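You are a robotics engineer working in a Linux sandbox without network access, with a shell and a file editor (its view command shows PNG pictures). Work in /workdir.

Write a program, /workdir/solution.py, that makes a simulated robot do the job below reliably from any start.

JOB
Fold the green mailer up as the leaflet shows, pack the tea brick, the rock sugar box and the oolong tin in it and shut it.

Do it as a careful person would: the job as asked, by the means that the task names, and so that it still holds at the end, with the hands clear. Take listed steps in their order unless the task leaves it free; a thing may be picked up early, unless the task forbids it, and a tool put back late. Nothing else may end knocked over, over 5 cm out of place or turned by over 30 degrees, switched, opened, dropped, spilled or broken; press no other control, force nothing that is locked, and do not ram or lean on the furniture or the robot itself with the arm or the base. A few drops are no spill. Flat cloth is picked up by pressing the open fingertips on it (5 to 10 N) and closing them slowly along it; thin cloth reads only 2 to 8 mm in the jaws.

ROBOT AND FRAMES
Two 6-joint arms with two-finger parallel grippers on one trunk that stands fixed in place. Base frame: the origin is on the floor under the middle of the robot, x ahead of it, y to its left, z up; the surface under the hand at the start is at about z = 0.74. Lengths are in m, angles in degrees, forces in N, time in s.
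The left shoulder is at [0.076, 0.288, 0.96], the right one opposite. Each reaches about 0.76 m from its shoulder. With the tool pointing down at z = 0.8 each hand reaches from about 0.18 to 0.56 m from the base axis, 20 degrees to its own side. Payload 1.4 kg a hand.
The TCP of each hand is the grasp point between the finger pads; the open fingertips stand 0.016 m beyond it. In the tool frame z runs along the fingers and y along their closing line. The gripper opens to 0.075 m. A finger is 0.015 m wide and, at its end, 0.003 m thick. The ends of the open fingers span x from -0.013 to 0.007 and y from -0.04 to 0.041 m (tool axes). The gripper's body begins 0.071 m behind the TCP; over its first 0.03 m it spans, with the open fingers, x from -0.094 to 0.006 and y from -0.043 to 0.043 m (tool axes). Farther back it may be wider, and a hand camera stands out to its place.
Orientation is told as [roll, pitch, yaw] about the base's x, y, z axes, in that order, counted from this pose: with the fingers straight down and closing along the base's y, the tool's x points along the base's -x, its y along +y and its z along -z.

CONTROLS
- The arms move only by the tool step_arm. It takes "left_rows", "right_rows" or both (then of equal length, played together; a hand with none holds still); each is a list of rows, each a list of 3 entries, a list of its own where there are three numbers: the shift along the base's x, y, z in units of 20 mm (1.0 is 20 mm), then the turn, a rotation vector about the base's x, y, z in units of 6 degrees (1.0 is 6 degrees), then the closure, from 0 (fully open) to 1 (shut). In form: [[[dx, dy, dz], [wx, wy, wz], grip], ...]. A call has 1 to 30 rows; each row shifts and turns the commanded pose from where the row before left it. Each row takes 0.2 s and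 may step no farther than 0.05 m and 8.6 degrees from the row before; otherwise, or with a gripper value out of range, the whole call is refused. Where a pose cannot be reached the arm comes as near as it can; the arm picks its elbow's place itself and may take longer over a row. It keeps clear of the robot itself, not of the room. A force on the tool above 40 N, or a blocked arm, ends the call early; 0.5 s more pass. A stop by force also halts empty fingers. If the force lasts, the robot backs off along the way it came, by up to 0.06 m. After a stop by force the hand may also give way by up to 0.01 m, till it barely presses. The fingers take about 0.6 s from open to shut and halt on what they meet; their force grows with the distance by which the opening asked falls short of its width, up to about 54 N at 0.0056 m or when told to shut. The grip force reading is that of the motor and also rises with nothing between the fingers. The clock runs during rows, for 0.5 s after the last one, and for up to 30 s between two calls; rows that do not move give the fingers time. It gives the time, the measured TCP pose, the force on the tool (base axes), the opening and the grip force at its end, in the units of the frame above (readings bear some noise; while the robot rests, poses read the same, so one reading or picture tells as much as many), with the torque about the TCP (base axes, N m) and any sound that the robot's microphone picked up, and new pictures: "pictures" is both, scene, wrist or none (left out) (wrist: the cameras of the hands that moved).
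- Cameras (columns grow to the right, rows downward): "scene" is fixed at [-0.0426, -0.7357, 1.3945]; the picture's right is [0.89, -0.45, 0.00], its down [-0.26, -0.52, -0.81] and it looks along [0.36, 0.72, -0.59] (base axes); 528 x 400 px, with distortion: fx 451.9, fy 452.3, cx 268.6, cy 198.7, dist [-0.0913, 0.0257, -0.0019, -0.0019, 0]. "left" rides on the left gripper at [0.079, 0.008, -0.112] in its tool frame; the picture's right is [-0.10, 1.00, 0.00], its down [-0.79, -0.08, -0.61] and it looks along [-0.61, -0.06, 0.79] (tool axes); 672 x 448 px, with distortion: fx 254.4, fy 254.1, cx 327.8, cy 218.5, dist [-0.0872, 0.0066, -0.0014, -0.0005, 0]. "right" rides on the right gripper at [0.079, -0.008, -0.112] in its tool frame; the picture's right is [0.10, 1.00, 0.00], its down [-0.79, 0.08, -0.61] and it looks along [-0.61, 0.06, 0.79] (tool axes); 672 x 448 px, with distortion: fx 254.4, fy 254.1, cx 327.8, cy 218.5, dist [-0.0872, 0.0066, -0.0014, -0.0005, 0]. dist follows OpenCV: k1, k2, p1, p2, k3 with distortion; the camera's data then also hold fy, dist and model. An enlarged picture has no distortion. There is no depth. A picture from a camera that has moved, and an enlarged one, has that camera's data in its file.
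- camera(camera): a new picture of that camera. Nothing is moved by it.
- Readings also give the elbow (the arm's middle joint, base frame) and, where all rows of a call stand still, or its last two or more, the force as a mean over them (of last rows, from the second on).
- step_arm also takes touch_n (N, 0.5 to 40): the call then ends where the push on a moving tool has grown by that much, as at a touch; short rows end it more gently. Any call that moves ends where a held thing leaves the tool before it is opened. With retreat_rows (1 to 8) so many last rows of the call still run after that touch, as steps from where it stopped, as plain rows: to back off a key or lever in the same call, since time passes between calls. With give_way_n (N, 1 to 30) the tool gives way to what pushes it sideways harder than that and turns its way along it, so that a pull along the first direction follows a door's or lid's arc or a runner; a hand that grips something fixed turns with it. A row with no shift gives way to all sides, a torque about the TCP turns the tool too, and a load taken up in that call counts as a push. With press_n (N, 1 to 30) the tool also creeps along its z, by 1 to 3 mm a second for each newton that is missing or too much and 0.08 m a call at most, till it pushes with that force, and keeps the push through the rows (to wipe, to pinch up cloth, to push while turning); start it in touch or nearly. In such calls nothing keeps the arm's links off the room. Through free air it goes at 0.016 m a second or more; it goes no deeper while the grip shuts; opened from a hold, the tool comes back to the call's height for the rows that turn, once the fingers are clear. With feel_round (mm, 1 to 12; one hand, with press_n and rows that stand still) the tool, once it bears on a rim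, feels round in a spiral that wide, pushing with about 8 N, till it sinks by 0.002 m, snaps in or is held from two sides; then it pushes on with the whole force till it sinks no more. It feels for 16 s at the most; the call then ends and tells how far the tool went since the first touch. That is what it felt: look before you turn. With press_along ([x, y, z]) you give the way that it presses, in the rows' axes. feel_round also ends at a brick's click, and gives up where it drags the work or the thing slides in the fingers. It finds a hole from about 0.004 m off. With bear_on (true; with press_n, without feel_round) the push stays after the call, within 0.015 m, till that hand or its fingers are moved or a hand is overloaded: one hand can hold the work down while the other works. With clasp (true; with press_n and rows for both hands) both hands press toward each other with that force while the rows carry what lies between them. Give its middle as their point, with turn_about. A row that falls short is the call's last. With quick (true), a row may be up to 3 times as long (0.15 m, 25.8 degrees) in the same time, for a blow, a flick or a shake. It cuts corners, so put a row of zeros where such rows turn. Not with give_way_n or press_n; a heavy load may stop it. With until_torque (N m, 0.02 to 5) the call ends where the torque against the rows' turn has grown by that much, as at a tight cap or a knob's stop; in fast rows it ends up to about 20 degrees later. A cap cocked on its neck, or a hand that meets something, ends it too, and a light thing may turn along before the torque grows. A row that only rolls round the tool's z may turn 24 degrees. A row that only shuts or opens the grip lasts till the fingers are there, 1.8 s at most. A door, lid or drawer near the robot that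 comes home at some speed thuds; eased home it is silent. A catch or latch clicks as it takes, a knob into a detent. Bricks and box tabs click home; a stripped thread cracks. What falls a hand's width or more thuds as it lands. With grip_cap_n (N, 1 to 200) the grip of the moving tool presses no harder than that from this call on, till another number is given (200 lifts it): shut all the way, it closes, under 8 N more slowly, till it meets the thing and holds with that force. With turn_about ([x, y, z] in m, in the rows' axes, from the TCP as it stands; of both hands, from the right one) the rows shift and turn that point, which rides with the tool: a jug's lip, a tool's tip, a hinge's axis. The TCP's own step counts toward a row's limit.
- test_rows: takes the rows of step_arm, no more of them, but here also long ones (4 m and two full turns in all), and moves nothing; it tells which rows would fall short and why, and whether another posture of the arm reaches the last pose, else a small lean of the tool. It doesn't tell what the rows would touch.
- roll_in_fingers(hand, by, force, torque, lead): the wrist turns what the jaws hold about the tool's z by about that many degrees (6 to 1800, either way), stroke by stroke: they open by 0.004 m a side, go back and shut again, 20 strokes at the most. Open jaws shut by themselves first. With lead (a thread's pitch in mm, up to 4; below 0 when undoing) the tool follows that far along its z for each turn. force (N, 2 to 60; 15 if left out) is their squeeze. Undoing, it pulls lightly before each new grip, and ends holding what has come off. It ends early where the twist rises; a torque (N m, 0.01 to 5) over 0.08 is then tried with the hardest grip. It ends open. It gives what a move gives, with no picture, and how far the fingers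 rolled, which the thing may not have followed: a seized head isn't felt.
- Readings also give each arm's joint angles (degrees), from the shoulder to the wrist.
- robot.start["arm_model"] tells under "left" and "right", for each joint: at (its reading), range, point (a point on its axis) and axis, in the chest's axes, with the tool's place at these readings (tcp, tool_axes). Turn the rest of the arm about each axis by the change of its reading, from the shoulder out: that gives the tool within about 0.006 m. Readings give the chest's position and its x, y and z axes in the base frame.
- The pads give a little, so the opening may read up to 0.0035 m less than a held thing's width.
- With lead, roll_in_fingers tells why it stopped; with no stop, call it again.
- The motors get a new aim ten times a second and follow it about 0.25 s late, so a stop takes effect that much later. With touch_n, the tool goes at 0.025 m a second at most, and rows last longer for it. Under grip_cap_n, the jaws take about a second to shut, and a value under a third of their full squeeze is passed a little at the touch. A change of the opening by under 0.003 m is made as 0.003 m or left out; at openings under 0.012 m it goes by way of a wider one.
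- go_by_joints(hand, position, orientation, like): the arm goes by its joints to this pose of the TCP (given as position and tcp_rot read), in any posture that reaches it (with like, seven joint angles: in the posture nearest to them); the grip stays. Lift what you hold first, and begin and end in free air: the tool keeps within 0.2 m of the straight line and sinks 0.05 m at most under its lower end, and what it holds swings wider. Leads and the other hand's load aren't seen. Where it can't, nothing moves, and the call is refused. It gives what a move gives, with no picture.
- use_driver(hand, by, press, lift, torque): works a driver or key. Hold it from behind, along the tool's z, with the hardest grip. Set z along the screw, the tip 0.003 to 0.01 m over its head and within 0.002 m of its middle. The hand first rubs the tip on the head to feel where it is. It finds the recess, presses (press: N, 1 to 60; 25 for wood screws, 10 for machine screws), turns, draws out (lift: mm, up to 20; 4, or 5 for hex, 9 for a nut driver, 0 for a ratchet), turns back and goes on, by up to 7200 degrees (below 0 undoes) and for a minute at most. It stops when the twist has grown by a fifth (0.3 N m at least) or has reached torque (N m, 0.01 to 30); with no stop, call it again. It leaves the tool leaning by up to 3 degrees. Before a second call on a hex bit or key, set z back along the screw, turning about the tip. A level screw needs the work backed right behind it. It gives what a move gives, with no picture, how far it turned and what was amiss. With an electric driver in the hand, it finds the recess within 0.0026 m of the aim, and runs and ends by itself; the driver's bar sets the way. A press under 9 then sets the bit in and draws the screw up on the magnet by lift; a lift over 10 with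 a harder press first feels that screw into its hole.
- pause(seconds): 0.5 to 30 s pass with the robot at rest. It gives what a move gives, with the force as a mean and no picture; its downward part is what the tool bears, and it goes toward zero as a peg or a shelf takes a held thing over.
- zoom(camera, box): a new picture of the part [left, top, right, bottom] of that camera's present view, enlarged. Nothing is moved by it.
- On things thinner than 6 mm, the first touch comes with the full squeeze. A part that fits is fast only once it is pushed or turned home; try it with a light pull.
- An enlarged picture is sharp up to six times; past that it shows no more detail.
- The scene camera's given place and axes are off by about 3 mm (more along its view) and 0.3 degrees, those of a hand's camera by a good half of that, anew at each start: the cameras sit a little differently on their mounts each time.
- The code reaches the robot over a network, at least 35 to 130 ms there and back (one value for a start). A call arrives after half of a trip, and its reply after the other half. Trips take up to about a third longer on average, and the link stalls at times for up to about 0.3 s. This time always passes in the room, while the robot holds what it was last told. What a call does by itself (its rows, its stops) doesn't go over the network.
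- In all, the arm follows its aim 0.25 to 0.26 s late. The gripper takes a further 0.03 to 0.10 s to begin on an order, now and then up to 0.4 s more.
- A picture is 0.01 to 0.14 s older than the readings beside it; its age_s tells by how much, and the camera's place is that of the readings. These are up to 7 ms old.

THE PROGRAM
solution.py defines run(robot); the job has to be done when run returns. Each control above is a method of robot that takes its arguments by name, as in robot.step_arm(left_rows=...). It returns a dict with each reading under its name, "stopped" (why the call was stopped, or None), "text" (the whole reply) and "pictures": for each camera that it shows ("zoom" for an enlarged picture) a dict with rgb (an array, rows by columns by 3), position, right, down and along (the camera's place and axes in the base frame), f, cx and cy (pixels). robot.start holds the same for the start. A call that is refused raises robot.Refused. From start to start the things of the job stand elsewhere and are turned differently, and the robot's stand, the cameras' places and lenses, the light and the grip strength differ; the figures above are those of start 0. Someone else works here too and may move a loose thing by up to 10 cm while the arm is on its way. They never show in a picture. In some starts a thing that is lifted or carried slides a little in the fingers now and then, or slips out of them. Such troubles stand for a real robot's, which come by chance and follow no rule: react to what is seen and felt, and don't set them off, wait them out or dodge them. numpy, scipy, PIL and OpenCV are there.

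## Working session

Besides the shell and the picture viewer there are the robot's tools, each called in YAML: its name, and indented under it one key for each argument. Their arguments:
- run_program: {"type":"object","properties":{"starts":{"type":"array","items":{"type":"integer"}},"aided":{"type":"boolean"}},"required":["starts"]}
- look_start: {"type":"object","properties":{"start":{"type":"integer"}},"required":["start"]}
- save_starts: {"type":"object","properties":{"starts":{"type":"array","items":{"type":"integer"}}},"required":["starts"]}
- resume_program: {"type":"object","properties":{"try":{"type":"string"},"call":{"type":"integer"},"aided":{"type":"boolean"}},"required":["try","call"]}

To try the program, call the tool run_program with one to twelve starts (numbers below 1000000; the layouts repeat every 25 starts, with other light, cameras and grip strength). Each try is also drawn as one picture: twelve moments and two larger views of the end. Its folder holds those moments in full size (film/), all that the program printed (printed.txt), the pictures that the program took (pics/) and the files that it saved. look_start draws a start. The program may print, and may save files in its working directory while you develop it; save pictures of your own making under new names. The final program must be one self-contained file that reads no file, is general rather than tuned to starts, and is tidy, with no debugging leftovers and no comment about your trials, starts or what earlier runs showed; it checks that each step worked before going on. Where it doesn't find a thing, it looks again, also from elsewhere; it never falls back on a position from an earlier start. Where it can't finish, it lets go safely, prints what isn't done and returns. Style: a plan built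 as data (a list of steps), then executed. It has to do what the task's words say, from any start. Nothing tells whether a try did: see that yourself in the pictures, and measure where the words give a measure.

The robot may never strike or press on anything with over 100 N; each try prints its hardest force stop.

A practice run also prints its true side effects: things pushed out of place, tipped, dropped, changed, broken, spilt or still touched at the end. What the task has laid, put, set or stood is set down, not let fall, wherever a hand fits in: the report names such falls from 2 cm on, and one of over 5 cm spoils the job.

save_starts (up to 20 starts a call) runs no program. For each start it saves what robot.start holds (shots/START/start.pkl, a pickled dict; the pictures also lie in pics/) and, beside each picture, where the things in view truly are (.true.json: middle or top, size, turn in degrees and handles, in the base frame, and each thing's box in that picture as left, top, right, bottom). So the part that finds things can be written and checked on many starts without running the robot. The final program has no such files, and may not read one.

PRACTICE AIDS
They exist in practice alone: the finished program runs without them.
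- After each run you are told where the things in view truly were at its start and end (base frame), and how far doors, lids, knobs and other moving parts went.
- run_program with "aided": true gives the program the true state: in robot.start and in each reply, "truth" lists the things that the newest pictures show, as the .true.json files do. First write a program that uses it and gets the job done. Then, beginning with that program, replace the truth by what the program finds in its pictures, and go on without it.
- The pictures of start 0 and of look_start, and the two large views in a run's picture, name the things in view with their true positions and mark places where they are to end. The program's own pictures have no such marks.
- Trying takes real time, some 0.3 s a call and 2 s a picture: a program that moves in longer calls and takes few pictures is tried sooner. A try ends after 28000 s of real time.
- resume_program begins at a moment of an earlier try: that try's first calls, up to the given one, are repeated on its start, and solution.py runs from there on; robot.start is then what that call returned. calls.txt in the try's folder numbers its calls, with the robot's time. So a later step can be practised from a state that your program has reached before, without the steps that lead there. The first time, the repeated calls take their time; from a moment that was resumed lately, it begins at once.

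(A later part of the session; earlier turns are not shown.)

```bash
cd /workdir && ls src dev && wc -l src/*.py
```

```text
dev:
base.py
build.py
cal0.pkl
cal0.py
cal1.py
cal2.py
cal21.pkl
cal4.pkl
e1.py
e10.py
e11.py
e2.py
e3.py
e4.py
e5.py
e6.py
e7.py
e8.py
e9.py
hooks.py
kin.py
kin0.py
lay.py
mock.py
mont.py
rb.py
rect.py
rect2.py
stiff.py
summ.py
t.py
x1.py

src:
a_geom.py
b_rig.py
c_box.py
d_look.py
e_job.py
f_lay.py
g_walls.py
h_sides.py
z_plan.py
  148 src/a_geom.py
  239 src/b_rig.py
  255 src/c_box.py
   87 src/d_look.py
   75 src/e_job.py
   54 src/f_lay.py
  173 src/g_walls.py
  104 src/h_sides.py
   42 src/z_plan.py
 1177 total
```

```bash
cd /workdir && cat src/a_geom.py src/b_rig.py
```

```text
"""Fold the green mailer, pack the tea brick, the rock sugar box and the oolong tin, and shut it.

Lengths are in mm, angles in degrees, forces in N. A pose is a 4 x 4 matrix in the base frame.
"""
import copy
from collections import namedtuple
from itertools import product

import cv2
import numpy as np
from scipy import ndimage
from scipy.optimize import least_squares
from scipy.spatial import cKDTree

TABLE = 740.0
HANDS = ("left", "right")
SIDE = {"left": 1, "right": -1}


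class Trouble(Exception):
    """A step did not come out as it should."""


# ---------------------------------------------------------------- geometry

DOWN = np.diag([-1.0, 1.0, -1.0])


def turn(vector):
    return cv2.Rodrigues(np.radians(np.asarray(vector, float)))[0]


def turn_of(R):
    skew = np.array([R[2, 1] - R[1, 2], R[0, 2] - R[2, 0], R[1, 0] - R[0, 1]]) / 2
    sine, cosine = np.linalg.norm(skew), (np.trace(R) - 1) / 2
    if cosine < -0.99:
        return np.degrees(cv2.Rodrigues(np.ascontiguousarray(R))[0].ravel())
    return np.degrees(skew * np.arctan2(sine, cosine) / max(sine, 1e-12))


def rx(angle):
    return turn([angle, 0, 0])


def ry(angle):
    return turn([0, angle, 0])


def rz(angle):
    return turn([0, 0, angle])


def sin(angle):
    return np.sin(np.radians(angle))


def cos(angle):
    return np.cos(np.radians(angle))


def heading(vector):
    return np.degrees(np.arctan2(vector[1], vector[0]))


def wrap(angle, period=360):
    return (angle + period / 2) % period - period / 2


def pose(position=(0, 0, 0), R=np.eye(3)):
    T = np.eye(4)
    T[:3, :3], T[:3, 3] = R, position
    return T


def inverse(T):
    return pose(-T[:3, :3].T @ T[:3, 3], T[:3, :3].T)


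def apply(T, points):
    return np.asarray(points, float) @ T[:3, :3].T + T[:3, 3]


def about(point, R):
    """The motion that turns by R round the point."""
    return pose(point - R @ point, R)


def blend(A, B, share):
    R = turn(share * turn_of(B[:3, :3] @ A[:3, :3].T)) @ A[:3, :3]
    return pose(A[:3, 3] + share * (B[:3, 3] - A[:3, 3]), R)


def gap(A, B):
    """Distance and angle between two poses."""
    return np.linalg.norm(A[:3, 3] - B[:3, 3]), np.linalg.norm(turn_of(A[:3, :3] @ B[:3, :3].T))


def span(start, end, step):
    return np.linspace(start, end, int(np.ceil(abs(end - start) / step)) + 1)


# ---------------------------------------------------------------- arm kinematics

JOINT_LOW = np.array([-148, -88, 2, -88, 2, -118.0])
JOINT_HIGH = np.array([173, 118, 175, 88, 178, 118.0])
JOINT_SPRING = np.array([80, 80, 80, 10, 10, 10.0])      # N m per radian
JOINT_STICK = np.array([0.08, 0.33, 0.25, 0.2, 0.15, 0.12])  # lag that friction leaves
TIP = pose([-1, 0, 16])                                   # between the fingertips, from the TCP
FULL_OPEN = 75.0


def links(hand, q):
    """Frames of the six joints and of the TCP."""
    s = SIDE[hand]
    frames = [pose([60, 300 * s, 960], rz(-s * q[0]))]
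    for step in (pose([20, 0, 0], ry(q[1])), pose([0, 0, 264], ry(q[2] - 90)),
                 pose([245, 0, 60], ry(q[3] - 90)), pose([0, 0, -74], rx(s * (q[4] - 90))),
                 pose(R=rz(s * q[5])), pose([-44, 0, -166.3], DOWN)):
        frames.append(frames[-1] @ step)
    return frames


def joints_for(hand, tcp):
    """Joint angles for a TCP pose, and the room they leave to the limits (below 0: out of reach)."""
    s = SIDE[hand]
    wrist = apply(tcp, [-44, 0, -166.3]) - [60, 300 * s, 960]
    swing = heading(wrist)
    M = rz(-swing) @ tcp[:3, :3] @ DOWN
    pitch = heading([M[2, 2], M[0, 2]])
    out = np.hypot(wrist[0], wrist[1]) - 20 + 74 * sin(pitch)
    up = wrist[2] + 74 * cos(pitch)
    upper, fore, reach = 264, np.hypot(245, 60), np.hypot(out, up)
    bend = np.degrees(np.arccos(np.clip((reach ** 2 - upper ** 2 - fore ** 2) / (2 * upper * fore), -1, 1)))
    shoulder = heading([up, out]) - heading([upper + fore * cos(bend), fore * sin(bend)])
    elbow = bend + heading([245, 60])
    q = np.array([-s * swing, shoulder, elbow, pitch + 180 - shoulder - elbow,
                  90 - s * np.degrees(np.arcsin(np.clip(M[1, 2], -1, 1))), s * heading([M[1, 1], M[1, 0]])])
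    return q, min((q - JOINT_LOW).min(), (JOINT_HIGH - q).min(), (upper + fore - reach) / 2)


def deflection(hand, q, point, force):
    """How far beyond q the joints must aim for the tool to push with this force at this point."""
    s, frames = SIDE[hand], links(hand, q)
    axes = np.array([F[:3, k] * sign for F, k, sign in zip(frames, (2, 1, 1, 1, 0, 2), (-s, 1, 1, 1, s, s))])
    arms = (point - np.array([F[:3, 3] for F in frames[:6]])) / 1000
    return np.degrees(np.cross(axes, arms) @ force / JOINT_SPRING)


# ---------------------------------------------------------------- the grippers' shape, from between the fingertips

def slab(*sections):
    """Corners of a convex part, from its cross-sections (z, least x, most x, least y, most y)."""
    return np.array([(x, y, z) for z, x0, x1, y0, y1 in sections for x in (x0, x1) for y in (y0, y1)], float)


def filled(corners):
    points = [a + share * (b - a) for a in corners for b in corners for share in np.linspace(0, 0.5, 5)]
    _, first = np.unique(np.round(np.array(points) / 16), axis=0, return_index=True)
    return np.vstack([corners, np.array(points)[first]])


FINGER = [slab((0, -6, 6, 0, 2.5), (-26, -27, 6, 0, 7), (-53, -49, 7, 0, 15)),
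          slab((-53, -49, 7, 0, 15), (-73, -95, 8, 0, 22), (-86, -95, 8, 0, 24))]
PALM = [slab((-86, -99, 9, -43, 43), (-109, -99, 9, -43, 43)), slab((-109, -72, -12, -30, 30), (-215, -72, -12, -30, 30)),
        slab((-120, -12, 105, -22, 22), (-155, -12, 105, -22, 22))]
FINGER_POINTS, PALM_POINTS = (np.vstack([filled(part) for part in parts]) for parts in (FINGER, PALM))
CAMERA_PLACE, CAMERA_TILT = np.array([80, 0, -128]), 17
CUBE = slab((-1, -1, 1, -1, 1), (1, -1, 1, -1, 1))


def jaws(finger, opening):
    return [(finger + [0, opening / 2, 0]) * [1, s, 1] for s in (1, -1)]


def tool(roll=0, pitch=0, yaw=0):
    """The tool's axes, turned by yaw about the upright, then leant by pitch about y and by roll about x."""
    return rx(roll) @ ry(pitch) @ rz(yaw) @ DOWN


def looking_at(target, axes, distance):
    """The fingertip pose from which the hand's camera has the target in the free part of its picture."""
    sight = np.array([-sin(CAMERA_TILT), 0, cos(CAMERA_TILT)])
    return pose(target - axes @ (CAMERA_PLACE + distance * sight), axes)


# ---------------------------------------------------------------- the arms

OPEN, SHUT = 0.0, 1.0
# A fingertip pose, the force to exert, the closure, and where along the closing line the force acts.
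Way = namedtuple("Way", "tip push grip touch", defaults=((0, 0, 0), None, 0))


def closure(opening):
    return float(np.clip(1 - opening / FULL_OPEN, OPEN, SHUT))


class Hand:
    """One arm. Its poses are the true ones of the point between the fingertips."""

    def __init__(self, name, reply):
        self.name, self.side = name, SIDE[name]
        self.offset, self.mount = np.zeros(6), np.eye(4)
        self.read(reply)
        self.eye = inverse(self.reading) @ camera_pose(reply["pictures"][name])
        self.restart(closure(self.opening))

    def read(self, reply):
        roll, pitch, yaw = reply[self.name + "_tcp_rot"]
        self.reading = pose(1000 * np.array(reply[self.name + "_position"]), rz(yaw) @ ry(pitch) @ rx(roll) @ DOWN)
        self.q = joints_for(self.name, self.reading)[0]
        self.opening = 1000 * reply[self.name + "_gripper_width"]

    def restart(self, grip):
        """Go on from where the arm stands, as the robot does after a stop."""
        self.command, self.way = self.reading, Way(self.tip, np.zeros(3), grip)
        self.goal, self.lean, self.trim = self.q + self.offset, np.zeros(6), np.zeros(3)

    @property
    def aim(self):
        return self.way.tip

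    @property
    def tip(self):
        return self.tip_at(self.q + self.offset)

    def tip_at(self, q):
        return links(self.name, q)[-1] @ TIP

    def joints(self, tip):
        return joints_for(self.name, tip @ inverse(TIP))[0]

    def room(self, tip):
        """How far the arm is from its limits, and its wrist from the robot's body, at this pose."""
        wrist = apply(tip, [-43, 0, -182])
        return min(joints_for(self.name, tip @ inverse(TIP))[1],
                   max(wrist[0] - 205, abs(wrist[1]) - 330) / 3)

    def points(self, tip, opening=None):
        """Points all over the gripper."""
        opening = self.opening if opening is None else opening
        return apply(tip, np.vstack(jaws(FINGER_POINTS, opening) + [PALM_POINTS]))

    def parts(self):
        """Corners of the convex parts of the gripper, and of the arm behind it."""
        frames = links(self.name, self.q + self.offset)
        gripper = [jaw for part in FINGER for jaw in jaws(part, self.opening)] + PALM
        arm = [np.vstack([apply(F, CUBE * 42) for F in frames[k:k + 2]]) for k in (1, 2, 3)]
        return [apply(self.tip, part) for part in gripper] + arm

    def row(self, way):
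        """The row for step_arm. It aims beyond the pose by what friction and the push take from the soft joints."""
        q = self.joints(pose(self.trim) @ way.tip)
        self.lean = np.clip(self.lean + (q - self.goal) / 0.1, -1, 1)
        self.goal, self.way = q, way
        bent = deflection(self.name, q, apply(way.tip, [0, way.touch, 0]), way.push)
        before = self.command
        self.command = links(self.name, q - self.offset + self.lean * JOINT_STICK + bent)[-1]
        return [((self.command - before)[:3, 3] / 20).tolist(),
                (turn_of(self.command[:3, :3] @ before[:3, :3].T) / 6).tolist(), float(way.grip)]

    def complete(self, ways):
        """The ways with every push and grip filled in, after the present one."""
        out = [self.way]
        for way in ways if isinstance(ways, list) else [ways]:
            way = way if isinstance(way, Way) else Way(way)
            out.append(way._replace(push=np.array(way.push, float), grip=out[-1].grip if way.grip is None else way.grip))
        return out


class Rig:
    """Both arms and the cameras."""

    def __init__(self, robot):
        self.robot = robot
        self.left, self.right = self.hands = [Hand(name, robot.start) for name in HANDS]
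        self.obstacles = np.zeros((0, 3))
        self.sounds = ""

    def other(self, hand):
        return self.right if hand is self.left else self.left

    def note(self, reply):
        for hand in self.hands:
            hand.read(reply)
        self.sounds += " ".join(str(value) for key, value in reply.items() if "sound" in key and value)

    def move(self, paths, pace=30, rest=0, may_stop=False, **options):
        """Take the hands through their ways in step, pace mm a row. Gives the reason if the robot stopped."""
        paths = {hand: hand.complete(ways) for hand, ways in paths.items()}
        count = max(map(len, paths.values()))
        paths = {hand: ways + ways[-1:] * (count - len(ways)) for hand, ways in paths.items()}
        steps = []
        for k in range(1, count):
            legs = {hand: ways[k - 1:k + 1] for hand, ways in paths.items()}
            rows = max(max(np.divide(gap(a.tip, b.tip), (pace, 5.5))) + np.linalg.norm(b.push - a.push) / 5
                       for a, b in legs.values())
            for share in np.linspace(0, 1, max(1, int(np.ceil(rows - 0.15))) + 1)[1:]:
                steps.append({hand: Way(blend(a.tip, b.tip, share), a.push + share * (b.push - a.push), b.grip,
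                                        b.touch or a.touch) for hand, (a, b) in legs.items()})
        steps += steps[-1:] * rest
        if min(hand.room(way.tip) for step in steps for hand, way in step.items()) < 0:
            raise Trouble("a pose is out of reach")
        for first in range(0, len(steps), 30):
            rows = {hand.name + "_rows": [hand.row(step[hand]) for step in steps[first:first + 30]] for hand in paths}
            stop = self.send(rows, options)
            if stop:
                for hand in paths:
                    hand.restart(hand.way.grip)
                if may_stop:
                    return stop
                raise Trouble(f"the arm stopped: {stop}")
        return None

    def send(self, rows, options):
        try:
            reply = self.robot.step_arm(pictures="none", **rows, **options)
        except self.robot.Refused as refusal:
            return str(refusal)
        self.note(reply)
        return reply["stopped"] or next((str(value) for key, value in reply.items() if "reach" in key), None)

    def settle(self, *hands, within=0.9):
        """In free air: take up what the soft joints leave, till the fingertips are at their aim."""
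        for _ in range(3):
            off = [hand for hand in hands if gap(hand.tip, hand.aim)[0] > within]
            if not off:
                return
            for hand in off:
                hand.trim = np.clip(hand.trim + 0.8 * (hand.aim - hand.tip)[:3, 3], -6, 6)
            self.move({hand: hand.aim for hand in off}, rest=1)

    def set_grip(self, hand, grip, cap=200):
        rows = int(np.ceil(abs(grip - hand.way.grip) * (3 if cap == 200 else 5)))
        return self.move({hand: hand.way._replace(grip=grip)}, rest=rows, may_stop=True, grip_cap_n=cap)

    def travel(self, hand, goal, grip=None, load=np.zeros((0, 3))):
        """Go through free air: up, across and down, no higher than it takes to keep clear of everything."""
        if hand.room(goal) < 0:
            raise Trouble("a pose is out of reach")
        other = self.other(hand)
        things = cKDTree(np.vstack([self.obstacles, other.points(other.tip)]))
        opening = max(hand.opening, 0 if grip is None else FULL_OPEN * (1 - grip))

        def clearance(tip):
            points = np.vstack([hand.points(tip, opening), apply(tip, load)])
            apart = np.linalg.norm(apply(tip, [-43, 0, -140]) - apply(other.aim, [-43, 0, -140])) - 125
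            return min(things.query(points, distance_upper_bound=60)[0].min(), points[:, 2].min() - TABLE, apart)

        def raised(tip, level):
            return pose([*tip[:2, 3], max(tip[2, 3], level)], tip[:3, :3])

        needed = np.array([clearance(hand.aim) - 4, 28, clearance(goal) - 4]).clip(max=28)
        routes = []
        for level in TABLE + np.array([0, 50, 90, 140, 200, 260, 310]):
            a, b = raised(hand.aim, level), raised(goal, level)
            qa, qb = hand.joints(a), hand.joints(b)
            across = [hand.tip_at(qa + s * (qb - qa)) for s in span(0, 1, 4 / (abs(qb - qa).max() + 4))]
            legs = [[blend(p, q, s) for s in span(0, 1, 25 / (gap(p, q)[0] + 25))] for p, q in ((hand.aim, a), (b, goal))]
            if min(hand.room(tip) for tip in across + legs[0] + legs[1]) < 0:
                continue
            shares = np.linspace(0, 1, len(across))
            wanted = np.minimum(28, np.minimum(needed[0] + 120 * shares, needed[2] + 120 * shares[::-1]))
            spare = min(min(clearance(tip) - need for tip, need in zip(across, wanted)),
                        *(clearance(tip) - need for leg, need in zip(legs, needed[::2]) for tip in leg))
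            routes.append((min(spare, 0), -level, [a, a] + across[1:] + [b, goal]))
            if spare >= 0:
                break
        if not routes or max(routes)[0] < -14:
            raise Trouble(f"the {hand.name} hand has no free way")
        route = max(routes)[2]
        self.move({hand: [route[0]] + [Way(tip, grip=grip) for tip in route[1:]]}, pace=36, rest=1,
                  **({} if grip is None else {"grip_cap_n": 200}))

    def view(self, hand=None, doubt=(1.5, 0.3)):
        """A picture from this hand's camera, or from the scene camera, with the arms in it masked."""
        camera = hand.name if hand else "scene"
        picture = self.robot.camera(camera=camera)["pictures"][camera]
        where = camera_pose(picture)
        if hand:
            hand.q = joints_for(hand.name, where @ inverse(hand.eye))[0]
            where = hand.tip @ inverse(TIP) @ hand.eye @ hand.mount
        view = View(picture, where, doubt if hand else (4, 0.3))
        for arm in self.hands:
            view.hide(arm.parts()[:5] if arm is hand else arm.parts())
        return view
```

```bash
cd /workdir && cat src/c_box.py src/d_look.py
```

```text
# ---------------------------------------------------------------- the mailer
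# Its frame: origin under the middle of the base, x to the right side wall, y to the lid.

CARD = 2.7
HALF_LENGTH, HALF_WIDTH, HEIGHT = 98.0, 58.8, 58.4
Panel = namedtuple("Panel", "name parent hinge axis outline")


def cut_panels():
    """The panels of the flat blank. In an outline, the edge that leaves a corner (x, y, 0) is a crease."""
    def both_halves(half):
        mirrored = [(-x, y) + tuple(before[2:]) for (x, y, *_), before in zip(half[::-1], half[-2::-1] + [(0, 0, 0)])]
        return half + mirrored

    panels = [
        Panel("base", None, (0, 0), (0, 0), [(98, -59, 0), (98, 58.6, 0), (-98, 58.6, 0), (-98, -59, 0)]),
        Panel("front", "base", (0, -59), (-1, 0),
              both_halves([(0, -107), (7, -109.5), (10.5, -117.6), (95, -117.6, 0), (96, -59, 0)])),
        Panel("back", "base", (0, 58.6), (1, 0), [(96, 58.6, 0), (96, 116.6, 0), (-96, 116.6, 0), (-96, 58.6, 0)]),
        Panel("lid", "back", (0, 116.6), (1, 0), [(88, 116.6, 0), (88, 231.6, 0), (-88, 231.6, 0), (-88, 116.6, 0)]),
        Panel("flap", "lid", (0, 231.6), (1, 0),
              both_halves([(83.3, 231.6), (83.3, 262), (80, 273), (72, 281.5), (60.5, 284.3), (0, 284.3)])),
    ]
    right_side = [
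        Panel("front ear", "front", (96, 0), (0, -1),
              [(96, -116), (125.5, -114), (150.6, -99.5), (150.6, -66), (147, -63), (96, -62.5, 0)]),
        Panel("back ear", "back", (96, 0), (0, -1),
              [(96, 62.5), (147, 63), (150.8, 66), (150.8, 99), (126.5, 113), (96, 115, 0)]),
        Panel("wall", "base", (98, 0), (0, -1), [(98, -60.5), (156.6, -60.5, 0), (156.6, 60.5), (98, 60.5, 0)]),
        Panel("top", "wall", (156.6, 0), (0, -1), [(156.6, -57), (163, -56.6, 0), (163, 56.6), (156.6, 57, 0)]),
        Panel("inner", "top", (163, 0), (0, -1),
              [(163, -56.6), (220.7, -53.3), (220.7, -42), (224.3, -40), (224.3, -23), (220.7, -21), (220.7, 21),
               (224.3, 23), (224.3, 40), (220.7, 42), (220.7, 53.3), (163, 56.6, 0)]),
        Panel("wing", "lid", (88, 0), (0, -1),
              [(88, 118), (93.8, 120.3), (105.5, 126), (113, 131.7), (127, 149), (137.3, 168.3), (137.3, 208.3),
               (88, 225.7, 0)]),
    ]
    shared = {p.name for p in panels}
    for side, s in (("right", 1), ("left", -1)):
        for p in right_side:
            panels.append(Panel(f"{side} {p.name}", p.parent if p.parent in shared else f"{side} {p.parent}",
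                                (s * p.hinge[0], 0), (0, -s), [(s * c[0],) + c[1:] for c in p.outline]))
    return panels


PANELS = cut_panels()
INDEX = {p.name: i for i, p in enumerate(PANELS)}
MAP_CORNER = np.array([-240, -130])


def chart_panels():
    """A 1 mm map of the blank (panel number + 1), points along all edges, and which crease moves which panel."""
    chart = np.zeros((430, 480), np.uint8)
    moves = np.zeros((len(PANELS), len(PANELS)))
    edges = []
    for i, p in enumerate(PANELS):
        corners = np.array([c[:2] for c in p.outline], float)
        cv2.fillPoly(chart, [np.round((corners - MAP_CORNER) * 8).astype(np.int32)], i + 1, shift=3)
        if p.parent:
            moves[i] = moves[INDEX[p.parent]]
            moves[i, i] = 1
        winding = np.sign(cv2.contourArea(corners.astype(np.float32), True))
        for corner, a, b in zip(p.outline, corners, np.roll(corners, -1, 0)):
            length = np.linalg.norm(b - a)
            for d in np.arange(3, length - 2, 4) if length > 9 else ():
                along = (b - a) / length
                edges.append([i, len(corner) == 2, *(a + d * along), winding * along[1], -winding * along[0]])
    return chart, moves, np.array(edges)


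CHART, MOVES, EDGES = chart_panels()
EDGE_PANEL, EDGE_IS_CUT = EDGES[:, 0].astype(int), EDGES[:, 1] > 0


def panel_at(points):
    """The number of the panel at these points of the flat blank, -1 beside it."""
    cell = np.round(np.clip(points[..., :2] - MAP_CORNER, 0, [479, 429])).astype(int)
    return CHART[cell[..., 1], cell[..., 0]].astype(int) - 1


class Mailer:
    """Where the mailer lies and how far each crease is folded."""

    def __init__(self, where):
        self.pose = where
        self.angles = np.zeros(len(PANELS))

    def __getitem__(self, name):
        return self.angles[INDEX[name]]

    def __setitem__(self, name, angle):
        self.angles[INDEX[name]] = angle

    @property
    def yaw(self):
        return heading(self.pose[:, 0])

    def level(self):
        """Its frame with the base flat on the table."""
        return pose([*self.pose[:2, 3], TABLE], rz(self.yaw))

    def frames(self):
        """For each panel, the motion from the flat blank to the base frame."""
        out = [self.pose]
        for p, angle in zip(PANELS[1:], self.angles[1:]):
            out.append(out[INDEX[p.parent]] @ about(np.array([*p.hinge, CARD / 2]), turn(angle * np.array([*p.axis, 0]))))
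        return np.array(out)

    def cloud(self):
        """Points spread over all of the card."""
        grid = np.mgrid[-224:225:8, -116:285:8].reshape(2, -1).T
        flat = np.vstack([grid[panel_at(grid) >= 0], EDGES[:, 2:4]])
        frames = self.frames()[np.r_[panel_at(flat[:-len(EDGES)]), EDGE_PANEL]]
        return np.einsum("nij,nj->ni", frames[:, :3, :2], flat) + frames[:, :3, 2] * CARD / 2 + frames[:, :3, 3]


# ---------------------------------------------------------------- pictures

def camera_pose(picture):
    U, _, V = np.linalg.svd(np.array([picture["right"], picture["down"], picture["along"]]).T)
    return pose(np.array(picture["position"]) * 1000, U @ V)


class View:
    """A picture with the place of its camera."""

    def __init__(self, picture, where, doubt):
        self.picture, self.pose, self.doubt = picture, where, doubt
        self.rgb = cv2.GaussianBlur(picture["rgb"].astype(np.float32), (0, 0), 0.7)
        red, green, blue = np.moveaxis(self.rgb, 2, 0)
        self.green = (green - 0.7 * red - 0.3 * blue) / (self.rgb.mean(2) + 12)
        self.blind = np.zeros(red.shape, np.float32)

    def pixels(self, points):
        c, local = self.picture, apply(inverse(self.pose), points)
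        depth = np.maximum(local[..., 2], 1.0)
        x, y = local[..., 0] / depth, local[..., 1] / depth
        if c.get("dist") is not None:
            k1, k2, p1, p2, _ = c["dist"]
            r = np.minimum(x * x + y * y, 3.5)
            k = 1 + k1 * r + k2 * r * r
            x, y = x * k + 2 * p1 * x * y + p2 * (r + 2 * x * x), y * k + p1 * (r + 2 * y * y) + 2 * p2 * x * y
        return np.stack([c["f"] * x + c["cx"], c.get("fy", c["f"]) * y + c["cy"]], -1)

    def hide(self, parts):
        """Mask what these convex parts cover."""
        for corners in parts:
            points = (corners[:, None] + np.linspace(0, 0.5, 3)[:, None, None, None] * (corners - corners[:, None])).reshape(-1, 3)
            points = points[apply(inverse(self.pose), points)[:, 2] > 25]
            if len(points):
                outline = cv2.convexHull(np.round(self.pixels(points)).clip(-3000, 3000).astype(np.int32))
                cv2.fillConvexPoly(self.blind, outline, 1)
                cv2.polylines(self.blind, [outline], True, 1, 7)

    def read(self, layer, pixels):
        """The layer's values at a 2-D array of pixels; NaN where the camera can't see."""
        grid = pixels.astype(np.float32)
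        values = cv2.remap(layer, grid, None, cv2.INTER_LINEAR)
        values[cv2.remap(self.blind, grid, None, cv2.INTER_LINEAR, borderValue=1) > 0] = np.nan
        return values


def nearest_card(frames, eye, points):
    """How far along each sight line (1 is at the point) the first card lies; inf where there is none."""
    R, origin = frames[:, :3, :3], frames[:, :3, 3]
    start = np.einsum("pji,pj->pi", R, eye - origin)[:, None]
    ray = (points - eye) @ R
    share = (CARD / 2 - start[..., 2]) / np.where(abs(ray[..., 2]) < 1e-6, 1e-6, ray[..., 2])
    hit = (panel_at(start + share[..., None] * ray) == np.arange(len(frames))[:, None]) & (share > 0)
    return np.where(hit, share, np.inf).min(0)


def green_borders(mailer, view):
    """Where green should end in the view: at the outline, and at cut edges that show their brown inside."""
    frames, eye = mailer.frames(), view.pose[:3, 3]
    R, origin = frames[EDGE_PANEL, :3, :3], frames[EDGE_PANEL, :3, 3]
    middle = np.einsum("nij,nj->ni", R[..., :2], EDGES[:, 2:4]) + R[..., 2] * CARD / 2 + origin
    outward = np.einsum("nij,nj->ni", R[..., :2], EDGES[:, 4:6])
    sight = eye - middle
    distance = np.linalg.norm(sight, axis=1)
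    face = R[..., 2] * np.sign((sight * R[..., 2]).sum(1))[:, None]
    points = middle + face * CARD / 2
    across = np.cross(np.cross(face, outward), sight)
    across *= (np.sign((across * outward).sum(1)) / (np.linalg.norm(across, axis=1) + 1e-9))[:, None]
    pixel = distance / view.picture["f"]
    brown = EDGE_IS_CUT & (-(across * face).sum(1) * CARD > 1.2 * pixel)
    beyond = nearest_card(frames, eye, points + across * (CARD + 2 * pixel)[:, None])
    within = nearest_card(frames, eye, points - outward * 1.5)
    wide = (across * outward).sum(1) > 0.12
    shown = wide & (within > 1 - 2 / distance) & (np.isinf(beyond) | brown & (beyond > 1 + 1.5 / distance))
    shown &= apply(inverse(view.pose), points)[:, 2] > 40
    points, across = points[shown], across[shown]
    at = view.pixels(points)
    along = view.pixels(points + np.cross(face, outward)[shown]) - at
    normal = along[:, ::-1] * [1, -1] / (np.linalg.norm(along, axis=1)[:, None] + 1e-9)
    normal *= np.sign(((view.pixels(points + across) - at) * normal).sum(1))[:, None]
    return points, EDGE_PANEL[shown], at, normal


def border_offsets(view, at, normal, reach):
    """For each expected border: how many pixels further out green really ends, and whether that is found or seen."""
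    steps = np.arange(-reach - 3, reach + 3.1, 0.5)
    profile = view.read(view.green, at[:, None] + steps[:, None] * normal[:, None])
    drop = np.nan_to_num(-ndimage.gaussian_filter1d(profile, 1.6, axis=1, order=1))
    weighed = np.minimum(drop, 0.04 + 0.2 * drop) * (1 - 0.5 * (steps / (reach + 3)) ** 2)
    k, i = 6 + weighed[:, 6:-6].argmax(1), np.arange(len(at))
    before, peak, after = drop[i, k - 1], drop[i, k], drop[i, k + 1]
    offset = steps[k] + np.clip(0.25 * (before - after) / np.minimum(before - 2 * peak + after, -1e-6), -0.5, 0.5)
    found = (peak > 0.015) & (profile[i, k - 4] > GREEN) & (abs(steps[k]) < reach)
    return offset, found, ~np.isnan(profile[:, len(steps) // 2])


GREEN = 0.17
Fit = namedtuple("Fit", "mailer views spread support misfit")


def fit_mailer(guess, views, pose_doubt, angle_doubt, reaches):
    """Move the model, and the cameras within their doubt, till its borders lie on those in the pictures."""
    mailer, views, count = copy.deepcopy(guess), [copy.copy(v) for v in views], len(PANELS)
    doubt = np.concatenate([pose_doubt, angle_doubt] + [np.repeat(v.doubt, 3) for v in views]) + 1e-4
    moved = np.zeros(len(doubt))
    for reach in reaches:
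        frames = mailer.frames()
        axes = np.array([F[:3, :2] @ p.axis for F, p in zip(frames, PANELS)])
        pivots = np.array([apply(F, [*p.hinge, CARD / 2]) for F, p in zip(frames, PANELS)])
        rows, errors, seen = [np.zeros((0, len(doubt)))], [np.zeros(0)], 0
        for k, view in enumerate(views):
            points, panel, at, normal = green_borders(mailer, view)
            if not len(points):
                continue
            offset, found, visible = border_offsets(view, at, normal, reach)
            seen += visible.sum()
            points, panel, at, normal = points[found], panel[found], at[found], normal[found]
            slope = np.stack([((view.pixels(points + d) - at) * normal).sum(1) for d in np.eye(3)], 1)
            J = np.zeros((len(points), len(doubt)))
            J[:, :3], J[:, 3:6] = slope, np.radians(np.cross(points - mailer.pose[:3, 3], slope))
            J[:, 6:6 + count] = np.radians(np.einsum("npi,ni->np", np.cross(axes, points[:, None] - pivots), slope)) * MOVES[panel]
            first = 6 + count + 6 * k
            J[:, first:first + 6] = -np.hstack([slope, np.radians(np.cross(points - view.pose[:3, 3], slope))])
            rows.append(J)
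            errors.append(offset[found])
        J, error, step = np.vstack(rows), np.concatenate(errors), np.zeros(len(doubt))
        for scale in np.geomspace(reach / 2, max(reach / 8, 0.6), 6):
            weight = 1 / (1 + ((error - J @ step) / scale) ** 2) / (2 * scale) ** 2
            normal_matrix = J.T @ (J * weight[:, None]) + np.diag(doubt ** -2)
            step = np.linalg.solve(normal_matrix, J.T @ (weight * error) - moved / doubt ** 2)
        moved += step
        mailer.pose = pose(mailer.pose[:3, 3] + step[:3], turn(step[3:6]) @ mailer.pose[:3, :3])
        mailer.angles += step[6:6 + count]
        for view, d in zip(views, step[6 + count:].reshape(-1, 6)):
            view.pose = pose(view.pose[:3, 3] + d[:3], turn(d[3:]) @ view.pose[:3, :3])
    left = abs(error - J @ step)
    return Fit(mailer, views, np.linalg.inv(normal_matrix), (left < 1.2).sum(), 1 - (left < 1.2).sum() / max(seen, 1))


# ---------------------------------------------------------------- finding the mailer, and the arms' own errors

WIDE, NEAR, FINE = (40, 25, 14, 8, 4, 3), (16, 10, 6, 4, 3), (7, 4, 3)
ON_TABLE = np.array([1, 1, 0, 0, 0, 0.5])
STIFF = np.zeros(len(PANELS))
Sighting = namedtuple("Sighting", "hand q camera seen weight")


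def search_mailer(mailer, views, reach, turn_reach, angle_doubt=STIFF):
    """Try the places on the table where much of the model falls on green, and give the best fit."""
    own = inverse(mailer.level())
    shape = apply(own, mailer.cloud())[::17]
    places = np.array([(x, y, 0) for x in span(-reach, reach, 18) for y in span(-reach, reach, 18)]) + mailer.level()[:3, 3]
    yaws = mailer.yaw + span(-turn_reach, turn_reach, 9)
    scores = np.zeros((len(yaws), len(places)))
    for view in views:
        bright = view.rgb.mean(2) > 0.45 * np.percentile(view.rgb.mean(2), 80)
        layer = cv2.GaussianBlur(np.where(view.green > GREEN, 1, -1.0 * bright).astype(np.float32), (0, 0), 2)
        for k, yaw in enumerate(yaws):
            scores[k] += np.nansum(view.read(layer, view.pixels(places[:, None] + shape @ rz(yaw).T)), 1)
    fits = []
    for k in np.argsort(-scores.max(1))[:10]:
        guess = copy.deepcopy(mailer)
        guess.pose = pose(places[scores[k].argmax()], rz(yaws[k])) @ own @ mailer.pose
        fits.append(fit_mailer(guess, views, 15 * ON_TABLE, angle_doubt, WIDE))
        if fits[-1].misfit < 0.15:
            break
    return max(fits, key=merit)


def merit(fit):
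    return fit.support * (1 - fit.misfit)


def track_mailer(mailer, views, unsure, shift):
    """Fit from the expected state, trying each unsure crease over its range; search if it has been moved."""
    angle_doubt = np.full(len(PANELS), 1.5)
    mailer = copy.deepcopy(mailer)
    for name, (least, most) in unsure.items():
        mailer[name], angle_doubt[INDEX[name]] = np.clip(mailer[name], least, most), 15
    pose_doubt = shift * ON_TABLE + [0, 0, 0.2, 0.2, 0.2, 0]
    best = fit_mailer(mailer, views, pose_doubt, angle_doubt, WIDE if shift > 8 else NEAR)
    if best.misfit > 0.45:
        best = max(best, search_mailer(mailer, views, 126, 27, angle_doubt), key=merit)
    for name, (least, most) in unsure.items():
        for angle in span(least, most, 14):
            if abs(angle - best.mailer[name]) > 6:
                guess = copy.deepcopy(best.mailer)
                guess[name] = angle
                fit = fit_mailer(guess, views, pose_doubt, angle_doubt, NEAR)
                best = fit if merit(fit) > merit(best) + 2 else best
    return best


def sight_blank(rig, hand, blank, doubt):
    """Where the flat blank says that this hand's camera is, or None."""
    view = rig.view(hand, doubt)
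    fit = fit_mailer(blank, [view], np.zeros(6), STIFF, WIDE)
    if fit.support < 70 or fit.misfit > 0.4:
        return None
    spread = 4 * fit.spread[-6:, -6:] + np.diag([0.3] * 3 + [0.06] * 3) ** 2
    return Sighting(hand.name, hand.q, hand.eye, inverse(blank.pose) @ fit.views[0].pose,
                    np.linalg.cholesky(np.linalg.inv(spread)).T @ np.kron(np.eye(2), blank.pose[:3, :3]))


def solve_arms(rounds):
    """Joint offsets and camera mounts of both arms, and the blank's place in each round (its pose, the sightings)."""
    def unpack(x):
        arms = {name: (p[:6], pose(p[6:9], turn(p[9:]))) for name, p in zip(HANDS, x[:24].reshape(2, 12))}
        return arms, [blank @ pose([a, b, 0], rz(c)) for (blank, _), (a, b, c) in zip(rounds, x[24:].reshape(-1, 3))]

    def errors(x):
        arms, blanks = unpack(x)
        out = []
        for blank, (_, sightings) in zip(blanks, rounds):
            for s in sightings:
                offset, mount = arms[s.hand]
                camera = inverse(blank) @ links(s.hand, s.q + offset)[-1] @ s.camera @ mount
                out.append(s.weight @ np.r_[(camera - s.seen)[:3, 3], turn_of(camera[:3, :3] @ s.seen[:3, :3].T)])
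        return np.concatenate(out + [x / doubt])

    doubt = np.r_[np.tile(np.repeat([3, 1.2, 0.15], [6, 3, 3]), 2), np.full(3 * len(rounds), 30)]
    rough = least_squares(errors, np.zeros(len(doubt)), x_scale=doubt, max_nfev=4)
    best = least_squares(errors, rough.x, x_scale=doubt, loss="soft_l1", f_scale=2.5, max_nfev=8)
    return *unpack(best.x), np.sqrt(np.mean(best.fun[:-len(doubt)][-6 * len(rounds[-1][1]):] ** 2))
```

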